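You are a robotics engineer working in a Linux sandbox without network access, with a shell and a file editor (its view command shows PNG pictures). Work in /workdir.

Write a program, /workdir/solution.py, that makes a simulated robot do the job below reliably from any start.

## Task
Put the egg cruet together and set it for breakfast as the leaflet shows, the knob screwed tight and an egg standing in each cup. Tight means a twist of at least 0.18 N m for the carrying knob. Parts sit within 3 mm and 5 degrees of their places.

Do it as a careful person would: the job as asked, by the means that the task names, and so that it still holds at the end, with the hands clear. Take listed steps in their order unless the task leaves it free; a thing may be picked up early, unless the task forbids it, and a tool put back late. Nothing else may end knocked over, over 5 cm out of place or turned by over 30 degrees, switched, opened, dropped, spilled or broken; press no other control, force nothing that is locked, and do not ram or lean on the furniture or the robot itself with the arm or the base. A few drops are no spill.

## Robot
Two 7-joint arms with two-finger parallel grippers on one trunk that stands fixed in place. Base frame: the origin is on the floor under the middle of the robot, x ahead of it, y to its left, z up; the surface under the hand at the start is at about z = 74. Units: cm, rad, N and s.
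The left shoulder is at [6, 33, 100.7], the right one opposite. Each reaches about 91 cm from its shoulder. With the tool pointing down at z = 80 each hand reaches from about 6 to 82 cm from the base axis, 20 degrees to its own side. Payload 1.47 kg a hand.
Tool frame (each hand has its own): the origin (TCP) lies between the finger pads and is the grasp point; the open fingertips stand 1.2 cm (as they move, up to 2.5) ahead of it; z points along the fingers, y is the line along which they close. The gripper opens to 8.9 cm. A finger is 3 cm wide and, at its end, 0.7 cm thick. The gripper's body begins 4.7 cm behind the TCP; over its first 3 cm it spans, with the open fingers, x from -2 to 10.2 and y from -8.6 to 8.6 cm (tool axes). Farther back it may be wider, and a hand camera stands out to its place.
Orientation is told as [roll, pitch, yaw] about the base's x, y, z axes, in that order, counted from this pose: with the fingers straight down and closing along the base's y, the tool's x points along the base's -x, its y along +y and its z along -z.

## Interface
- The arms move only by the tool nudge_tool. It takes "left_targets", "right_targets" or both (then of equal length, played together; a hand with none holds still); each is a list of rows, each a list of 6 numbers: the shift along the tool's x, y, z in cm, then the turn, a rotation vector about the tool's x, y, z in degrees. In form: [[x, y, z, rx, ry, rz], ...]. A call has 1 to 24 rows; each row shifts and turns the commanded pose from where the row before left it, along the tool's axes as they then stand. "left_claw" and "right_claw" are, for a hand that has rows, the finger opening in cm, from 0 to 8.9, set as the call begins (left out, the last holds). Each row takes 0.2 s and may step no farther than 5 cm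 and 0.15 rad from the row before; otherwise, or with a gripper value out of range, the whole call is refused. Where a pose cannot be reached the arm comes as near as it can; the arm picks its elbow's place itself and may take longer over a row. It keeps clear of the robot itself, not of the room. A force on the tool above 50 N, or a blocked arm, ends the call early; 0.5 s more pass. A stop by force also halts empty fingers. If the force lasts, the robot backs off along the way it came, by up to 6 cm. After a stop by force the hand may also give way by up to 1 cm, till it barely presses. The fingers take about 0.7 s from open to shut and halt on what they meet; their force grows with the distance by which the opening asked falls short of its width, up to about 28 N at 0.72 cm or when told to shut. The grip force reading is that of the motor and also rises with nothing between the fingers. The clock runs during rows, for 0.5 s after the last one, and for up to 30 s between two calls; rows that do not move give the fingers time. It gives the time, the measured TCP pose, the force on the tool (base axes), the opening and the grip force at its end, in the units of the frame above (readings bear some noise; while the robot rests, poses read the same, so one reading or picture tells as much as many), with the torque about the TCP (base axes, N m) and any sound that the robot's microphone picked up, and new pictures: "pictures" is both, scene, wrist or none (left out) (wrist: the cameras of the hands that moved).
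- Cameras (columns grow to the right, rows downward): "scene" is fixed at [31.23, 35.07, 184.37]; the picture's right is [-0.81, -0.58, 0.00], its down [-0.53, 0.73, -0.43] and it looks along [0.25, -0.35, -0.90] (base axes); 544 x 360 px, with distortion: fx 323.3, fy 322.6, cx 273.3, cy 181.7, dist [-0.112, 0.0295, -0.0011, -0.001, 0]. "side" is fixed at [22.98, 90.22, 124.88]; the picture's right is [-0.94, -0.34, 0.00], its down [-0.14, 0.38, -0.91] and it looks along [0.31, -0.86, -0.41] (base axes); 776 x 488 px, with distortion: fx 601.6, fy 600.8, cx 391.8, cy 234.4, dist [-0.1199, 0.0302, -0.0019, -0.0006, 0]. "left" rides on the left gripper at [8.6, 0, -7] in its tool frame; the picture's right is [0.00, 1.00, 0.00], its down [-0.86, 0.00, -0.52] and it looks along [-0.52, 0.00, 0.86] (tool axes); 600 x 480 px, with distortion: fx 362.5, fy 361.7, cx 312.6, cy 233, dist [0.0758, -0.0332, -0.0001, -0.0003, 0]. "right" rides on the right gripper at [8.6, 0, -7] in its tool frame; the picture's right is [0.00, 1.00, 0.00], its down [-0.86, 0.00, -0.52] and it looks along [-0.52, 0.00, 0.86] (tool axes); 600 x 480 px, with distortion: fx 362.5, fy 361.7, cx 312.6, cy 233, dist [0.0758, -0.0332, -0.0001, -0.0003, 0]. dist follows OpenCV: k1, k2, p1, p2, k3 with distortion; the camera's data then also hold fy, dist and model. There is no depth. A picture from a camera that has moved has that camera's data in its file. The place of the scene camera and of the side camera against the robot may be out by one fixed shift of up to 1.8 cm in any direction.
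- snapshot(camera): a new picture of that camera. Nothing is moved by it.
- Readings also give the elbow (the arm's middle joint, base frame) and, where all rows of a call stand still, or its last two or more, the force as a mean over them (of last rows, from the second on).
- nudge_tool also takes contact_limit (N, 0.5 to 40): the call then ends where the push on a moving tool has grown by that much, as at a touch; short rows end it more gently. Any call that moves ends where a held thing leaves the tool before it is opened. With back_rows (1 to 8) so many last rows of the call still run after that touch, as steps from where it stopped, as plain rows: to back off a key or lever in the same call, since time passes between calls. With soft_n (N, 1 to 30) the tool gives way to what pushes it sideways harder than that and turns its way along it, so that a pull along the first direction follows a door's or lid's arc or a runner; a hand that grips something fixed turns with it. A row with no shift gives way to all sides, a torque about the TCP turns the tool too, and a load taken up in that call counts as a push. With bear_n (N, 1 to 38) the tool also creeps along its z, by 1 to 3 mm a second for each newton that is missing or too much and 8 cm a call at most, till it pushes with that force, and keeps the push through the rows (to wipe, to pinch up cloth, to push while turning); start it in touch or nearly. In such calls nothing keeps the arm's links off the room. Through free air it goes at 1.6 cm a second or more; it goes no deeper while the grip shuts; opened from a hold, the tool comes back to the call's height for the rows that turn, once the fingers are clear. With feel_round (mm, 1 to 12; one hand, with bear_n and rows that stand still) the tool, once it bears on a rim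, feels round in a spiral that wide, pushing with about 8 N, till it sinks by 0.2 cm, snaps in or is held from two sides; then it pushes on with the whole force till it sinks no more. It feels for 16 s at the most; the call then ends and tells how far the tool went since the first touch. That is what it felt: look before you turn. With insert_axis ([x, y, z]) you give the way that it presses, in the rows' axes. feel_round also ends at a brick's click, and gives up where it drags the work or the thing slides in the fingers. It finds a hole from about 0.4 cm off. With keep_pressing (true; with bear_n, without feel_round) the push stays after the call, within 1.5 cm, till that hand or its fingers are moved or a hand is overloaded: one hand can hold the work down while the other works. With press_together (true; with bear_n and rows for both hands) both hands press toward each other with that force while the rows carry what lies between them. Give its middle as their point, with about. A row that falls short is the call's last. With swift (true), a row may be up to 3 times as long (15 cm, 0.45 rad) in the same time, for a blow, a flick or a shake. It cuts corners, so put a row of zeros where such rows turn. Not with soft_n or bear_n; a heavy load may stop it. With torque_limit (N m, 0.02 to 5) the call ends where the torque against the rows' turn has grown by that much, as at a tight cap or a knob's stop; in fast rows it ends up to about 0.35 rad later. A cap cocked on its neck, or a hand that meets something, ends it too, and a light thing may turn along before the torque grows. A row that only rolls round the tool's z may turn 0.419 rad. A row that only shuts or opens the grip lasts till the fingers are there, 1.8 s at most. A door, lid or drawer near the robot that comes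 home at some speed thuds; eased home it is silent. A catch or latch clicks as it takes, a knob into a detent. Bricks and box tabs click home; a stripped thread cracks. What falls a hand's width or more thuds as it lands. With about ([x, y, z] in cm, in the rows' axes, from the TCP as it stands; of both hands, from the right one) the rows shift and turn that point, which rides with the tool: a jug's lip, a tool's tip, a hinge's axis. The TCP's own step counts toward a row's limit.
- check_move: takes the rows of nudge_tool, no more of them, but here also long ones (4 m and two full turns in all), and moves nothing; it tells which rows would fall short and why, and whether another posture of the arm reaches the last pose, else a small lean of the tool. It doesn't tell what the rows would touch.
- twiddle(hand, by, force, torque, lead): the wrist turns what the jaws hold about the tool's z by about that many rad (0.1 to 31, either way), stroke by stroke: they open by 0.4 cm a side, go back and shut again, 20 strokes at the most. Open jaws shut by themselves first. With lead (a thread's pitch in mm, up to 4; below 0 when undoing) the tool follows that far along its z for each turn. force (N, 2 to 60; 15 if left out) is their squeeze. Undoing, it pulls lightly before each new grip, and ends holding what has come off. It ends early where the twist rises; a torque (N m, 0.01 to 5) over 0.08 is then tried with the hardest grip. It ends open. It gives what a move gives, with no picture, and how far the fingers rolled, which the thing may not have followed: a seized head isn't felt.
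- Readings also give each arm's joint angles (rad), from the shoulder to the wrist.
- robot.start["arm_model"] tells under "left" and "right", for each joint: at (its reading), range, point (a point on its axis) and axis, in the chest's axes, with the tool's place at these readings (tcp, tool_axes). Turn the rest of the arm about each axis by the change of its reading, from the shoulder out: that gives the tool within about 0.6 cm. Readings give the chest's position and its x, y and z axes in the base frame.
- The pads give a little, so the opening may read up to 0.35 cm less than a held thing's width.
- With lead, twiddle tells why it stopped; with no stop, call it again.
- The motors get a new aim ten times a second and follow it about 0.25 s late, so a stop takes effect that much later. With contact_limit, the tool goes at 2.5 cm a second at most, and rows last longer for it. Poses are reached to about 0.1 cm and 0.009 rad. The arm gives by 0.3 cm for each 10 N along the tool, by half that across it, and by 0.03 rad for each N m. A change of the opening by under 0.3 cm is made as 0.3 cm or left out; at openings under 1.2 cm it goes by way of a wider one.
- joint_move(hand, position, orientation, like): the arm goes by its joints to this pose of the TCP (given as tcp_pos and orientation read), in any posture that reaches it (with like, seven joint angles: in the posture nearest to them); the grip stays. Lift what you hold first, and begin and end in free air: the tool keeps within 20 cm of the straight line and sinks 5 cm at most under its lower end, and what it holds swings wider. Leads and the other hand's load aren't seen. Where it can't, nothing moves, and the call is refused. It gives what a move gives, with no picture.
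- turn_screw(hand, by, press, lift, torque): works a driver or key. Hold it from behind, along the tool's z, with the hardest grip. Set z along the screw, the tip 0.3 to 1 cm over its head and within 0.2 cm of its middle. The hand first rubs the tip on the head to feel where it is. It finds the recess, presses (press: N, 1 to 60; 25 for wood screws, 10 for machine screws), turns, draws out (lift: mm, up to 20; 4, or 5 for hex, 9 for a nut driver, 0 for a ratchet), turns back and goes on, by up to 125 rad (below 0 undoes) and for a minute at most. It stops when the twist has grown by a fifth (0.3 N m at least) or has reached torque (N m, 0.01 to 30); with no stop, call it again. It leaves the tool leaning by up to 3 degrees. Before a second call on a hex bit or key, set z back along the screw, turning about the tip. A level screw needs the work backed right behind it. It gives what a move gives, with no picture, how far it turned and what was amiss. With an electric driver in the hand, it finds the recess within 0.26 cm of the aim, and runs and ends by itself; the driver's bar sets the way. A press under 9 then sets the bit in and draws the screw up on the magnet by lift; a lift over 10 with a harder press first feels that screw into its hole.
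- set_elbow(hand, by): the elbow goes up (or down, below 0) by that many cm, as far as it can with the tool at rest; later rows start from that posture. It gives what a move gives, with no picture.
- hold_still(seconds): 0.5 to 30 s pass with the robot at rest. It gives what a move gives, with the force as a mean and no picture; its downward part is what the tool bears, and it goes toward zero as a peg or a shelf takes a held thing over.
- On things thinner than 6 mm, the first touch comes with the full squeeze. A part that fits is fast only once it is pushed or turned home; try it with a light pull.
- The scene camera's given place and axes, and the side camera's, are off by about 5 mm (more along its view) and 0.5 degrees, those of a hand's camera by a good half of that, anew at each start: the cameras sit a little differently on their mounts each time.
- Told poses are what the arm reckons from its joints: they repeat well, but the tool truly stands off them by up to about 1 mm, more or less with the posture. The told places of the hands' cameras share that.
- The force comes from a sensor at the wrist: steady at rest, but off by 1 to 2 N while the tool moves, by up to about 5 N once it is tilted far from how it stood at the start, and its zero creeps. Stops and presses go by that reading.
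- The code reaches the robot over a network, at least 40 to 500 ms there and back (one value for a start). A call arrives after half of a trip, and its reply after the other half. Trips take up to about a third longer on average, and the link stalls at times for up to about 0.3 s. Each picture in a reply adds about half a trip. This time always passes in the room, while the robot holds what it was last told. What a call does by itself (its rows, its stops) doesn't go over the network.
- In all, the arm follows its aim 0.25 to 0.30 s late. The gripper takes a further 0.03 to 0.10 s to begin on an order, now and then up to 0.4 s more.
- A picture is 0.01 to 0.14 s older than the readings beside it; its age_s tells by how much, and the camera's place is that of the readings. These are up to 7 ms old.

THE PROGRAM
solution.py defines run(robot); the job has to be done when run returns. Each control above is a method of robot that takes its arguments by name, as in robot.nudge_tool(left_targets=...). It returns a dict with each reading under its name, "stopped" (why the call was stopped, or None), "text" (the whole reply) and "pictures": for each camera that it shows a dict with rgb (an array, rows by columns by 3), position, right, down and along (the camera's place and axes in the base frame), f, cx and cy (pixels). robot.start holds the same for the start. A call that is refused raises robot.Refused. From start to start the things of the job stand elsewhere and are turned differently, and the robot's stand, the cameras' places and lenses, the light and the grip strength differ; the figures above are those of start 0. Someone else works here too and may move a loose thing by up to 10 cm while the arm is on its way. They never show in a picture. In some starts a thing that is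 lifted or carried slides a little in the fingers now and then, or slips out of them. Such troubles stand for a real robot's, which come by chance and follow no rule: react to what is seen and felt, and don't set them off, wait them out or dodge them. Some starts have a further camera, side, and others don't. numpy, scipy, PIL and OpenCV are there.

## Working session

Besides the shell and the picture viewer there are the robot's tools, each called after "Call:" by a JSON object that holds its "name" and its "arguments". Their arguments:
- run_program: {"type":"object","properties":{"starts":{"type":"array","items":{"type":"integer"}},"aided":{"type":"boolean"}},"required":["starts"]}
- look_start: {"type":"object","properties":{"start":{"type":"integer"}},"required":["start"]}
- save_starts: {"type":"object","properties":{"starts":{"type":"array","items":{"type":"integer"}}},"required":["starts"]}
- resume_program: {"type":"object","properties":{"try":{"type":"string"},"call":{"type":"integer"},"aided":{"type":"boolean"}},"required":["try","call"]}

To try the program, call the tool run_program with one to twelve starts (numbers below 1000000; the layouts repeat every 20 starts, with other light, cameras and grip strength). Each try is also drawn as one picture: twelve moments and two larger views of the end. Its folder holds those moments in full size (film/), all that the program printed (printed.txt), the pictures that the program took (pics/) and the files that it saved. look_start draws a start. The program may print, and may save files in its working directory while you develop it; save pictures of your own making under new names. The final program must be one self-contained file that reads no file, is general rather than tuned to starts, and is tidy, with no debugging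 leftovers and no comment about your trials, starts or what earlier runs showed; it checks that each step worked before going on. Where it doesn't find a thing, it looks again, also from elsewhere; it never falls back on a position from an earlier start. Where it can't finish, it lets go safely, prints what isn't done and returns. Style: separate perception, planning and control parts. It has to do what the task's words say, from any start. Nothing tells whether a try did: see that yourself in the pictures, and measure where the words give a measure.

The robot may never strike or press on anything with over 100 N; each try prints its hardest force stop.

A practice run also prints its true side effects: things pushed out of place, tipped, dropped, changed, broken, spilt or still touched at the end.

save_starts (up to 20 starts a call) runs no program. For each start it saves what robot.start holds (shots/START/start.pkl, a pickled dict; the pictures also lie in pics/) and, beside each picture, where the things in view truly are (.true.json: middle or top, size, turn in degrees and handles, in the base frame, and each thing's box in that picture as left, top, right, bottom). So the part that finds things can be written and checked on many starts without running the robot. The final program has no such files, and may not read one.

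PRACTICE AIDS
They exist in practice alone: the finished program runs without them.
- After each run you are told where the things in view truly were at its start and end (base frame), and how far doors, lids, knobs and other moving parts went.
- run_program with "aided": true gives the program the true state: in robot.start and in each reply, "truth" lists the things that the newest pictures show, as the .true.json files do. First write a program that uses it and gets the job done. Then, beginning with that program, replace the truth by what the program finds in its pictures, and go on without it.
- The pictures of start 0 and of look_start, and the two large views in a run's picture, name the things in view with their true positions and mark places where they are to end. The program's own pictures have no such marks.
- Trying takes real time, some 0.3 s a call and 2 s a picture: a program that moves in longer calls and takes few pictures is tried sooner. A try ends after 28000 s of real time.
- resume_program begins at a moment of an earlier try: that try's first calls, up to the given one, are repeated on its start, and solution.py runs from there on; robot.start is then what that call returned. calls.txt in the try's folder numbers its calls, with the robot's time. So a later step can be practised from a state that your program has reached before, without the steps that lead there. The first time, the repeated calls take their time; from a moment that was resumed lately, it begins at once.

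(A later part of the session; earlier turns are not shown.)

Call:
{"name": "run_program", "arguments": {"starts": [30,31,32,33,34,35,36,37,38,39]}}

```text
start 30: the program ran to its end; ended at 125 s after 74 calls; force stops 0; side effects: none; picture: runs/008_start30/film.png
truly, at the start (base frame, cm): wooden column middle [40.7, 31.4, 76.4], turned -19.0 degrees; spoon bar middle [72.4, 48.6, 75.2], turned -88.0 degrees; egg cup middle [53.1, 57.5, 76.0], turned 172.0 degrees; boiled egg middle [41.4, -22.5, 76.2], turned 59.0 degrees; egg cup middle [54.2, 39.2, 77.1], turned -167.0 degrees; boiled egg middle [44.5, 1.9, 76.8], turned 179.0 degrees; egg cup middle [61.2, 45.2, 77.1], turned -169.0 degrees; boiled egg middle [60.3, -5.9, 77.7], turned 35.0 degrees; egg cup middle [62.0, 33.5, 77.1], turned 91.0 degrees; boiled egg middle [60.7, -18.1, 77.7], turned 178.0 degrees; egg spoon middle [65.2, -5.2, 80.7], turned -85.0 degrees; egg spoon middle [65.6, -9.7, 80.7], turned -85.0 degrees; egg spoon middle [66.0, -14.1, 80.7], turned -85.0 degrees; egg spoon middle [66.4, -18.6, 80.7], turned -85.0 degrees; salt pot middle [63.7, -24.3, 77.7], turned -37.0 degrees; pepper pot middle [64.3, -33.2, 75.4], turned -177.0 degrees
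truly, at the end (base frame, cm): wooden column middle [40.7, 31.4, 76.4], turned -19.0 degrees; spoon bar middle [72.4, 48.6, 75.2], turned -88.0 degrees; egg cup middle [53.1, 57.5, 76.0], turned 172.0 degrees; boiled egg middle [41.4, -22.5, 76.2], turned 59.0 degrees; egg cup middle [54.2, 39.2, 77.1], turned -167.0 degrees; boiled egg middle [44.5, 1.9, 76.8], turned 179.0 degrees; egg cup middle [61.2, 45.2, 77.1], turned -169.0 degrees; boiled egg middle [60.3, -5.9, 77.7], turned 35.0 degrees; egg cup middle [62.0, 33.5, 77.1], turned 91.0 degrees; boiled egg middle [60.7, -18.1, 77.7], turned 178.0 degrees; egg spoon middle [65.2, -5.2, 80.7], turned -85.0 degrees; egg spoon middle [65.6, -9.7, 80.7], turned -85.0 degrees; egg spoon middle [66.0, -14.1, 80.7], turned -85.0 degrees; egg spoon middle [66.4, -18.6, 80.7], turned -85.0 degrees; salt pot middle [63.7, -24.3, 77.7], turned -37.0 degrees; pepper pot middle [64.3, -33.2, 75.4], turned -177.0 degrees

start 31: the program ran to its end; ended at 118 s after 75 calls; force stops 0; side effects: none; picture: runs/008_start31/film.png
truly, at the start (base frame, cm): wooden column middle [32.0, 32.5, 76.4], turned -71.0 degrees; spoon bar middle [71.6, 50.5, 75.3], turned 69.0 degrees; egg cup middle [57.0, 40.6, 77.1], turned 64.0 degrees; boiled egg middle [44.4, -24.2, 76.3], turned -73.0 degrees; egg cup middle [52.6, 32.6, 77.1], turned -174.0 degrees; boiled egg middle [44.8, -13.7, 76.8], turned 39.0 degrees; egg cup middle [62.2, 54.1, 76.1], turned 11.0 degrees; boiled egg middle [61.5, -7.7, 77.7], turned 11.0 degrees; egg cup middle [64.8, 35.1, 77.1], turned 151.0 degrees; boiled egg middle [65.7, -29.3, 77.7], turned 2.0 degrees; egg spoon middle [68.9, -10.5, 80.7], turned -90.0 degrees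; egg spoon middle [68.9, -15.0, 80.7], turned -90.0 degrees; egg spoon middle [68.9, -19.5, 80.7], turned -90.0 degrees; egg spoon middle [68.9, -24.0, 80.7], turned -90.0 degrees; salt pot middle [76.1, -13.1, 76.7], turned -111.0 degrees; pepper pot middle [75.9, -8.3, 76.6], turned -175.0 degrees
truly, at the end (base frame, cm): wooden column middle [32.0, 32.5, 76.4], turned -71.0 degrees; spoon bar middle [71.6, 50.5, 75.3], turned 69.0 degrees; egg cup middle [57.0, 40.6, 77.1], turned 64.0 degrees; boiled egg middle [44.4, -24.2, 76.3], turned -73.0 degrees; egg cup middle [52.6, 32.6, 77.1], turned -174.0 degrees; boiled egg middle [44.8, -13.7, 76.8], turned 39.0 degrees; egg cup middle [62.2, 54.1, 76.1], turned 11.0 degrees; boiled egg middle [61.5, -7.7, 77.7], turned 11.0 degrees; egg cup middle [64.8, 35.1, 77.1], turned 151.0 degrees; boiled egg middle [65.7, -29.3, 77.7], turned 2.0 degrees; egg spoon middle [68.9, -10.5, 80.7], turned -90.0 degrees; egg spoon middle [68.9, -15.0, 80.7], turned -90.0 degrees; egg spoon middle [68.9, -19.5, 80.7], turned -90.0 degrees; egg spoon middle [68.9, -24.0, 80.7], turned -90.0 degrees; salt pot middle [76.1, -13.1, 76.7], turned -111.0 degrees; pepper pot middle [75.9, -8.3, 76.6], turned -175.0 degrees

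start 32: the program ran to its end; ended at 125 s after 74 calls; force stops 0; side effects: none; picture: runs/008_start32/film.png
truly, at the start (base frame, cm): wooden column middle [38.1, 23.2, 76.4], turned -176.0 degrees; spoon bar middle [76.0, 33.6, 75.4], turned 88.0 degrees; egg cup middle [59.3, 22.9, 77.1], turned -157.0 degrees; boiled egg middle [44.8, -17.0, 76.1], turned 39.0 degrees; egg cup middle [67.8, 18.0, 77.1], turned -179.0 degrees; boiled egg middle [51.2, -23.3, 76.8], turned 53.0 degrees; egg cup middle [59.2, 41.3, 77.1], turned -98.0 degrees; boiled egg middle [66.3, -21.0, 77.7], turned 70.0 degrees; egg cup middle [66.4, 36.0, 77.1], turned -10.0 degrees; boiled egg middle [76.8, -42.5, 76.1], turned 0.0 degrees; egg spoon middle [73.9, -14.9, 80.7], turned -87.0 degrees; egg spoon middle [74.2, -19.4, 80.7], turned -87.0 degrees; egg spoon middle [74.4, -23.9, 80.7], turned -87.0 degrees; egg spoon middle [74.7, -28.4, 80.7], turned -87.0 degrees; salt pot middle [63.5, -14.0, 77.7], turned -29.0 degrees; pepper pot middle [63.2, -34.9, 77.7], turned -160.0 degrees
truly, at the end (base frame, cm): wooden column middle [38.1, 23.2, 76.4], turned -176.0 degrees; spoon bar middle [76.0, 33.6, 75.4], turned 88.0 degrees; egg cup middle [59.3, 22.9, 77.1], turned -157.0 degrees; boiled egg middle [44.8, -17.0, 76.1], turned 39.0 degrees; egg cup middle [67.8, 18.0, 77.1], turned -179.0 degrees; boiled egg middle [51.2, -23.3, 76.8], turned 53.0 degrees; egg cup middle [59.2, 41.3, 77.1], turned -98.0 degrees; boiled egg middle [66.3, -21.0, 77.7], turned 70.0 degrees; egg cup middle [66.4, 36.0, 77.1], turned -10.0 degrees; boiled egg middle [76.8, -42.5, 76.1], turned 0.0 degrees; egg spoon middle [73.9, -14.9, 80.7], turned -87.0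 degrees; egg spoon middle [74.2, -19.4, 80.7], turned -87.0 degrees; egg spoon middle [74.4, -23.9, 80.7], turned -87.0 degrees; egg spoon middle [74.7, -28.4, 80.7], turned -87.0 degrees; salt pot middle [63.5, -14.0, 77.7], turned -29.0 degrees; pepper pot middle [63.2, -34.9, 77.7], turned -160.0 degrees

start 33: the program ran to its end; ended at 116 s after 73 calls; force stops 0; side effects: none; picture: runs/008_start33/film.png
truly, at the start (base frame, cm): wooden column middle [37.4, 27.9, 76.4], turned -159.0 degrees; spoon bar middle [69.5, 21.8, 75.4], turned -3.0 degrees; egg cup middle [72.5, 34.5, 77.1], turned -25.0 degrees; boiled egg middle [45.2, -32.3, 76.8], turned 122.0 degrees; egg cup middle [52.0, 15.4, 77.1], turned 152.0 degrees; boiled egg middle [52.0, -41.3, 77.7], turned 93.0 degrees; egg cup middle [53.3, 27.8, 77.1], turned 21.0 degrees; boiled egg middle [61.1, -17.8, 77.7], turned -178.0 degrees; egg cup middle [59.9, 13.6, 77.1], turned 105.0 degrees; boiled egg middle [60.4, -30.0, 77.9], turned -90.0 degrees; egg spoon middle [68.9, -20.5, 80.7], turned -90.0 degrees; egg spoon middle [68.9, -25.0, 80.7], turned -90.0 degrees; egg spoon middle [68.9, -29.5, 80.7], turned -90.0 degrees; egg spoon middle [68.9, -34.0, 80.7], turned -90.0 degrees; salt pot middle [59.7, -48.4, 75.4], turned -179.0 degrees; pepper pot middle [55.4, -31.9, 77.7], turned 90.0 degrees
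truly, at the end (base frame, cm): wooden column middle [37.4, 27.9, 76.4], turned -159.0 degrees; spoon bar middle [69.5, 21.8, 75.4], turned -3.0 degrees; egg cup middle [72.5, 34.5, 77.1], turned -25.0 degrees; boiled egg middle [45.2, -32.3, 76.8], turned 122.0 degrees; egg cup middle [52.0, 15.4, 77.1], turned 152.0 degrees; boiled egg middle [52.0, -41.3, 77.7], turned 93.0 degrees; egg cup middle [53.3, 27.8, 77.1], turned 21.0 degrees; boiled egg middle [61.1, -17.8, 77.7], turned -178.0 degrees; egg cup middle [59.9, 13.6, 77.1], turned 105.0 degrees; boiled egg middle [60.4, -30.0, 77.9], turned -90.0 degrees; egg spoon middle [68.9, -20.5, 80.7], turned -90.0 degrees; egg spoon middle [68.9, -25.0, 80.7], turned -90.0 degrees; egg spoon middle [68.9, -29.5, 80.7], turned -90.0 degrees; egg spoon middle [68.9, -34.0, 80.7], turned -90.0 degrees; salt pot middle [59.7, -48.4, 75.4], turned -179.0 degrees; pepper pot middle [55.4, -31.9, 77.7], turned 90.0 degrees

start 34: the program ran to its end; ended at 112 s after 75 calls; force stops 0; side effects: none; picture: runs/008_start34/film.png
truly, at the start (base frame, cm): wooden column middle [43.8, 42.0, 76.4], turned 158.0 degrees; spoon bar middle [72.0, 31.9, 75.4], turned -150.0 degrees; egg cup middle [77.6, 43.8, 76.0], turned -46.0 degrees; boiled egg middle [45.3, -32.1, 76.8], turned -84.0 degrees; egg cup middle [57.5, 28.2, 77.1], turned 42.0 degrees; boiled egg middle [42.7, -24.9, 76.1], turned 85.0 degrees; egg cup middle [53.7, 36.3, 77.1], turned 86.0 degrees; boiled egg middle [59.1, -10.6, 76.8], turned -147.0 degrees; egg cup middle [57.3, 18.9, 77.1], turned -91.0 degrees; boiled egg middle [60.4, -25.0, 77.9], turned -90.0 degrees; egg spoon middle [68.9, -15.5, 80.7], turned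 -90.0 degrees; egg spoon middle [68.9, -20.0, 80.7], turned -90.0 degrees; egg spoon middle [68.9, -24.5, 80.7], turned -90.0 degrees; egg spoon middle [68.9, -29.0, 80.7], turned -90.0 degrees; salt pot middle [71.1, -38.6, 77.7], turned 98.0 degrees; pepper pot middle [54.0, -38.7, 77.7], turned -27.0 degrees
truly, at the end (base frame, cm): wooden column middle [43.8, 42.0, 76.4], turned 158.0 degrees; spoon bar middle [72.0, 31.9, 75.4], turned -150.0 degrees; egg cup middle [77.6, 43.8, 76.0], turned -46.0 degrees; boiled egg middle [45.3, -32.1, 76.8], turned -84.0 degrees; egg cup middle [57.5, 28.2, 77.1], turned 42.0 degrees; boiled egg middle [42.7, -24.9, 76.1], turned 85.0 degrees; egg cup middle [53.7, 36.3, 77.1], turned 86.0 degrees; boiled egg middle [59.1, -10.6, 76.8], turned -147.0 degrees; egg cup middle [57.3, 18.9, 77.1], turned -91.0 degrees; boiled egg middle [60.4, -25.0, 77.9], turned -90.0 degrees; egg spoon middle [68.9, -15.5, 80.7], turned -90.0 degrees; egg spoon middle [68.9, -20.0, 80.7], turned -90.0 degrees; egg spoon middle [68.9, -24.5, 80.7], turned -90.0 degrees; egg spoon middle [68.9, -29.0, 80.7], turned -90.0 degrees; salt pot middle [71.1, -38.6, 77.7], turned 98.0 degrees; pepper pot middle [54.0, -38.7, 77.7], turned -27.0 degrees

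start 35: the program ran to its end; ended at 130 s after 72 calls; force stops 0; side effects: none; picture: runs/008_start35/film.png
truly, at the start (base frame, cm): wooden column middle [40.5, 24.1, 76.4], turned -10.0 degrees; spoon bar middle [72.7, 27.1, 75.4], turned -2.0 degrees; egg cup middle [53.4, 36.2, 77.1], turned -93.0 degrees; boiled egg middle [42.1, -17.2, 76.8], turned 178.0 degrees; egg cup middle [56.6, 29.3, 77.1], turned -104.0 degrees; boiled egg middle [43.8, -26.3, 76.8], turned 61.0 degrees; egg cup middle [64.4, 20.2, 77.1], turned -108.0 degrees; boiled egg middle [77.8, -43.6, 76.2], turned 122.0 degrees; egg cup middle [67.0, 44.1, 76.1], turned -101.0 degrees; boiled egg middle [64.2, -28.4, 77.0], turned -125.0 degrees; egg spoon middle [68.9, -20.5, 80.7], turned -90.0 degrees; egg spoon middle [68.9, -25.0, 80.7], turned -90.0 degrees; egg spoon middle [68.9, -29.5, 80.7], turned -90.0 degrees; egg spoon middle [68.9, -34.0, 80.7], turned -90.0 degrees; salt pot middle [54.2, -37.2, 77.7], turned 23.0 degrees; pepper pot middle [56.9, -19.0, 77.7], turned -110.0 degrees
truly, at the end (base frame, cm): wooden column middle [40.5, 24.1, 76.4], turned -10.0 degrees; spoon bar middle [72.7, 27.1, 75.4], turned -2.0 degrees; egg cup middle [53.4, 36.2, 77.1], turned -93.0 degrees; boiled egg middle [42.1, -17.2, 76.8], turned 178.0 degrees; egg cup middle [56.6, 29.3, 77.1], turned -104.0 degrees; boiled egg middle [43.8, -26.3, 76.8], turned 61.0 degrees; egg cup middle [64.4, 20.2, 77.1], turned -108.0 degrees; boiled egg middle [77.8, -43.6, 76.2], turned 122.0 degrees; egg cup middle [67.0, 44.1, 76.1], turned -101.0 degrees; boiled egg middle [64.2, -28.4, 77.0], turned -125.0 degrees; egg spoon middle [68.9, -20.5, 80.7],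 turned -90.0 degrees; egg spoon middle [68.9, -25.0, 80.7], turned -90.0 degrees; egg spoon middle [68.9, -29.5, 80.7], turned -90.0 degrees; egg spoon middle [68.9, -34.0, 80.7], turned -90.0 degrees; salt pot middle [54.2, -37.2, 77.7], turned 23.0 degrees; pepper pot middle [56.9, -19.0, 77.7], turned -110.0 degrees

start 36: the program ran to its end; ended at 133 s after 75 calls; force stops 0; side effects: none; picture: runs/008_start36/film.png
truly, at the start (base frame, cm): wooden column middle [43.0, 21.0, 76.4], turned -161.0 degrees; spoon bar middle [76.9, 34.6, 75.4], turned -88.0 degrees; egg cup middle [59.4, 41.5, 77.1], turned 141.0 degrees; boiled egg middle [50.1, -8.2, 76.8], turned 29.0 degrees; egg cup middle [70.2, 21.6, 77.1], turned -76.0 degrees; boiled egg middle [47.9, -27.5, 76.2], turned 67.0 degrees; egg cup middle [61.7, 21.5, 77.1], turned -168.0 degrees; boiled egg middle [73.9, -9.7, 76.1], turned 168.0 degrees; egg cup middle [60.3, 30.8, 77.1], turned -132.0 degrees; boiled egg middle [59.6, -13.7, 77.7], turned -29.0 degrees; egg spoon middle [73.9, -15.5, 80.7], turned -90.0 degrees; egg spoon middle [73.9, -20.0, 80.7], turned -90.0 degrees; egg spoon middle [73.9, -24.5, 80.7], turned -90.0 degrees; egg spoon middle [73.9, -29.0, 80.7], turned -90.0 degrees; salt pot middle [53.0, -44.6, 75.5], turned -3.0 degrees; pepper pot middle [81.2, -29.0, 75.5], turned 88.0 degrees
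truly, at the end (base frame, cm): wooden column middle [43.0, 21.0, 76.4], turned -161.0 degrees; spoon bar middle [76.9, 34.6, 75.4], turned -88.0 degrees; egg cup middle [59.4, 41.5, 77.1], turned 141.0 degrees; boiled egg middle [50.1, -8.2, 76.8], turned 29.0 degrees; egg cup middle [70.2, 21.6, 77.1], turned -76.0 degrees; boiled egg middle [47.9, -27.5, 76.2], turned 67.0 degrees; egg cup middle [61.7, 21.5, 77.1], turned -168.0 degrees; boiled egg middle [73.9, -9.7, 76.1], turned 168.0 degrees; egg cup middle [60.3, 30.8, 77.1], turned -132.0 degrees; boiled egg middle [59.6, -13.7, 77.7], turned -29.0 degrees; egg spoon middle [73.9, -15.5, 80.7], turned -90.0 degrees; egg spoon middle [73.9, -20.0, 80.7], turned -90.0 degrees; egg spoon middle [73.9, -24.5, 80.7], turned -90.0 degrees; egg spoon middle [73.9, -29.0, 80.7], turned -90.0 degrees; salt pot middle [53.0, -44.6, 75.5], turned -3.0 degrees; pepper pot middle [81.2, -29.0, 75.5], turned 88.0 degrees

start 37: the program ran to its end; ended at 117 s after 74 calls; force stops 0; side effects: none; picture: runs/008_start37/film.png
truly, at the start (base frame, cm): wooden column middle [47.8, 42.1, 76.4], turned -28.0 degrees; spoon bar middle [78.7, 45.6, 75.4], turned 72.0 degrees; egg cup middle [63.2, 49.5, 77.1], turned 102.0 degrees; boiled egg middle [54.8, -3.5, 76.2], turned 21.0 degrees; egg cup middle [58.8, 33.6, 77.1], turned 61.0 degrees; boiled egg middle [46.9, -16.3, 76.8], turned 0.0 degrees; egg cup middle [71.8, 46.1, 77.1], turned -101.0 degrees; boiled egg middle [60.7, -8.9, 77.7], turned -131.0 degrees; egg cup middle [76.2, 32.7, 77.1], turned 8.0 degrees; boiled egg middle [69.3, -24.3, 77.7], turned -113.0 degrees; egg spoon middle [73.9, -10.5, 80.7], turned -90.0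 degrees; egg spoon middle [73.9, -15.0, 80.7], turned -90.0 degrees; egg spoon middle [73.9, -19.5, 80.7], turned -90.0 degrees; egg spoon middle [73.9, -24.0, 80.7], turned -90.0 degrees; salt pot middle [81.6, -13.0, 76.5], turned -90.0 degrees; pepper pot middle [81.7, -18.4, 76.5], turned -94.0 degrees
truly, at the end (base frame, cm): wooden column middle [47.8, 42.1, 76.4], turned -28.0 degrees; spoon bar middle [78.7, 45.6, 75.4], turned 72.0 degrees; egg cup middle [63.2, 49.5, 77.1], turned 102.0 degrees; boiled egg middle [54.8, -3.5, 76.2], turned 21.0 degrees; egg cup middle [58.8, 33.6, 77.1], turned 61.0 degrees; boiled egg middle [46.9, -16.3, 76.8], turned 0.0 degrees; egg cup middle [71.8, 46.1, 77.1], turned -101.0 degrees; boiled egg middle [60.7, -8.9, 77.7], turned -131.0 degrees; egg cup middle [76.2, 32.7, 77.1], turned 8.0 degrees; boiled egg middle [69.3, -24.3, 77.7], turned -113.0 degrees; egg spoon middle [73.9, -10.5, 80.7], turned -90.0 degrees; egg spoon middle [73.9, -15.0, 80.7], turned -90.0 degrees; egg spoon middle [73.9, -19.5, 80.7], turned -90.0 degrees; egg spoon middle [73.9, -24.0, 80.7], turned -90.0 degrees; salt pot middle [81.6, -13.0, 76.5], turned -90.0 degrees; pepper pot middle [81.7, -18.4, 76.5], turned -94.0 degrees

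start 38: the program ran to its end; ended at 107 s after 72 calls; force stops 0; side effects: none; picture: runs/008_start38/film.png
truly, at the start (base frame, cm): wooden column middle [50.7, 21.2, 77.3], turned 5.0 degrees; spoon bar middle [70.1, 30.8, 75.4], turned -91.0 degrees; egg cup middle [52.6, 36.0, 77.1], turned -91.0 degrees; boiled egg middle [42.5, -28.0, 76.8], turned -81.0 degrees; egg cup middle [62.4, 20.6, 77.1], turned 76.0 degrees; boiled egg middle [44.0, -18.4, 76.8], turned -33.0 degrees; egg cup middle [60.1, 39.8, 77.1], turned 37.0 degrees; boiled egg middle [61.3, -39.8, 77.7], turned -166.0 degrees; egg cup middle [59.5, 30.1, 77.1], turned 3.0 degrees; boiled egg middle [69.5, -40.1, 77.7], turned -5.0 degrees; egg spoon middle [68.9, -20.5, 80.7], turned -90.0 degrees; egg spoon middle [68.9, -25.0, 80.7], turned -90.0 degrees; egg spoon middle [68.9, -29.5, 80.7], turned -90.0 degrees; egg spoon middle [68.9, -34.0, 80.7], turned -90.0 degrees; salt pot middle [72.4, -30.4, 77.7], turned 175.0 degrees; pepper pot middle [58.4, -33.6, 77.7], turned 63.0 degrees
truly, at the end (base frame, cm): wooden column middle [50.7, 21.2, 77.3], turned 5.0 degrees; spoon bar middle [70.1, 30.8, 75.4], turned -91.0 degrees; egg cup middle [52.6, 36.0, 77.1], turned -91.0 degrees; boiled egg middle [42.5, -28.0, 76.8], turned -81.0 degrees; egg cup middle [62.4, 20.6, 77.1], turned 76.0 degrees; boiled egg middle [44.0, -18.4, 76.8], turned -33.0 degrees; egg cup middle [60.1, 39.8, 77.1], turned 37.0 degrees; boiled egg middle [61.3, -39.8, 77.7], turned -166.0 degrees; egg cup middle [59.5, 30.1, 77.1], turned 3.0 degrees; boiled egg middle [69.5, -40.1, 77.7], turned -5.0 degrees; egg spoon middle [68.9, -20.5, 80.7], turned -90.0 degrees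; egg spoon middle [68.9, -25.0, 80.7], turned -90.0 degrees; egg spoon middle [68.9, -29.5, 80.7], turned -90.0 degrees; egg spoon middle [68.9, -34.0, 80.7], turned -90.0 degrees; salt pot middle [72.4, -30.4, 77.7], turned 175.0 degrees; pepper pot middle [58.4, -33.6, 77.7], turned 63.0 degrees

start 39: the program ran to its end; ended at 120 s after 75 calls; force stops 0; side effects: none; picture: runs/008_start39/film.png
truly, at the start (base frame, cm): wooden column middle [47.8, 23.2, 76.4], turned 129.0 degrees; spoon bar middle [77.7, 32.7, 75.4], turned 116.0 degrees; egg cup middle [66.3, 31.6, 77.1], turned 37.0 degrees; boiled egg middle [51.2, -12.1, 76.8], turned -6.0 degrees; egg cup middle [60.3, 20.9, 77.1], turned -98.0 degrees; boiled egg middle [47.6, -21.1, 76.8], turned -60.0 degrees; egg cup middle [57.8, 49.2, 76.0], turned 143.0 degrees; boiled egg middle [65.6, -15.6, 77.9], turned -91.0 degrees; egg cup middle [67.9, 18.8, 77.1], turned 92.0 degrees; boiled egg middle [68.3, -27.1, 77.7], turned 164.0 degrees; egg spoon middle [74.2, -14.3, 80.7], turned -91.0 degrees; egg spoon middle [74.1, -18.8, 80.7], turned -91.0 degrees; egg spoon middle [74.0, -23.3, 80.7], turned -91.0 degrees; egg spoon middle [73.8, -27.8, 80.7], turned -91.0 degrees; salt pot middle [81.9, -30.4, 75.4], turned -92.0 degrees; pepper pot middle [60.4, -35.2, 77.7], turned 158.0 degrees
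truly, at the end (base frame, cm): wooden column middle [47.8, 23.2, 76.4], turned 129.0 degrees; spoon bar middle [77.7, 32.7, 75.4], turned 116.0 degrees; egg cup middle [66.3, 31.6, 77.1], turned 37.0 degrees; boiled egg middle [51.2, -12.1, 76.8], turned -6.0 degrees; egg cup middle [60.3, 20.9, 77.1], turned -98.0 degrees; boiled egg middle [47.6, -21.1, 76.8], turned -60.0 degrees; egg cup middle [57.8, 49.2, 76.0], turned 143.0 degrees; boiled egg middle [65.6, -15.6, 77.9], turned -91.0 degrees; egg cup middle [67.9, 18.8, 77.1], turned 92.0 degrees; boiled egg middle [68.3, -27.1, 77.7], turned 164.0 degrees; egg spoon middle [74.2, -14.3, 80.7], turned -91.0 degrees; egg spoon middle [74.1, -18.8, 80.7], turned -91.0 degrees; egg spoon middle [74.0, -23.3, 80.7], turned -91.0 degrees; egg spoon middle [73.8, -27.8, 80.7], turned -91.0 degrees; salt pot middle [81.9, -30.4, 75.4], turned -92.0 degrees; pepper pot middle [60.4, -35.2, 77.7], turned 158.0 degrees
```

```bash
cd /workdir; ls; ls src dev runs; wc -l src/*.py dev/*.py
```

```text
dev
pics
runs
shots
solution.py
src
start0
tmp
dev:
build.py
e2.py
e3.py
e4.py
fitlib.py
geo.py
hook.py
lib.py
mont.py
t1.py
t10.py
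t11.py
t12.py
t2.py
t3.py
t4.py
t5.py
t6.py
t7.py
t8.py
t9.py
x1.py
xlib.py

runs:
002_start0
003_start2
004_start0
004_start10
004_start11
004_start2
005_start2
006_start10
006_start6
007_start20
007_start21
007_start22
007_start23
007_start24
007_start25
007_start26
007_start27
007_start28
007_start29
008_start30
008_start31
008_start32
008_start33
008_start34
008_start35
008_start36
008_start37
008_start38
008_start39

src:
00_head.py
10_geometry.py
20_shapes.py
22_models.py
24_hand.py
30_view.py
32_fit.py
34_scene.py
40_kinematics.py
42_routes.py
50_control.py
60_job.py
    12 src/00_head.py
   162 src/10_geometry.py
    94 src/20_shapes.py
   135 src/22_models.py
    41 src/24_hand.py
   113 src/30_view.py
   179 src/32_fit.py
   170 src/34_scene.py
   112 src/40_kinematics.py
    58 src/42_routes.py
    86 src/50_control.py
    92 src/60_job.py
    11 dev/build.py
    28 dev/e2.py
    19 dev/e3.py
    31 dev/e4.py
    53 dev/fitlib.py
    48 dev/geo.py
    52 dev/hook.py
    18 dev/lib.py
    24 dev/mont.py
    17 dev/t1.py
    13 dev/t10.py
    11 dev/t11.py
    16 dev/t12.py
    32 dev/t2.py
    45 dev/t3.py
    10 dev/t4.py
    14 dev/t5.py
    15 dev/t6.py
    52 dev/t7.py
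    28 dev/t8.py
    16 dev/t9.py
     2 dev/x1.py
    94 dev/xlib.py
  1903 total
```

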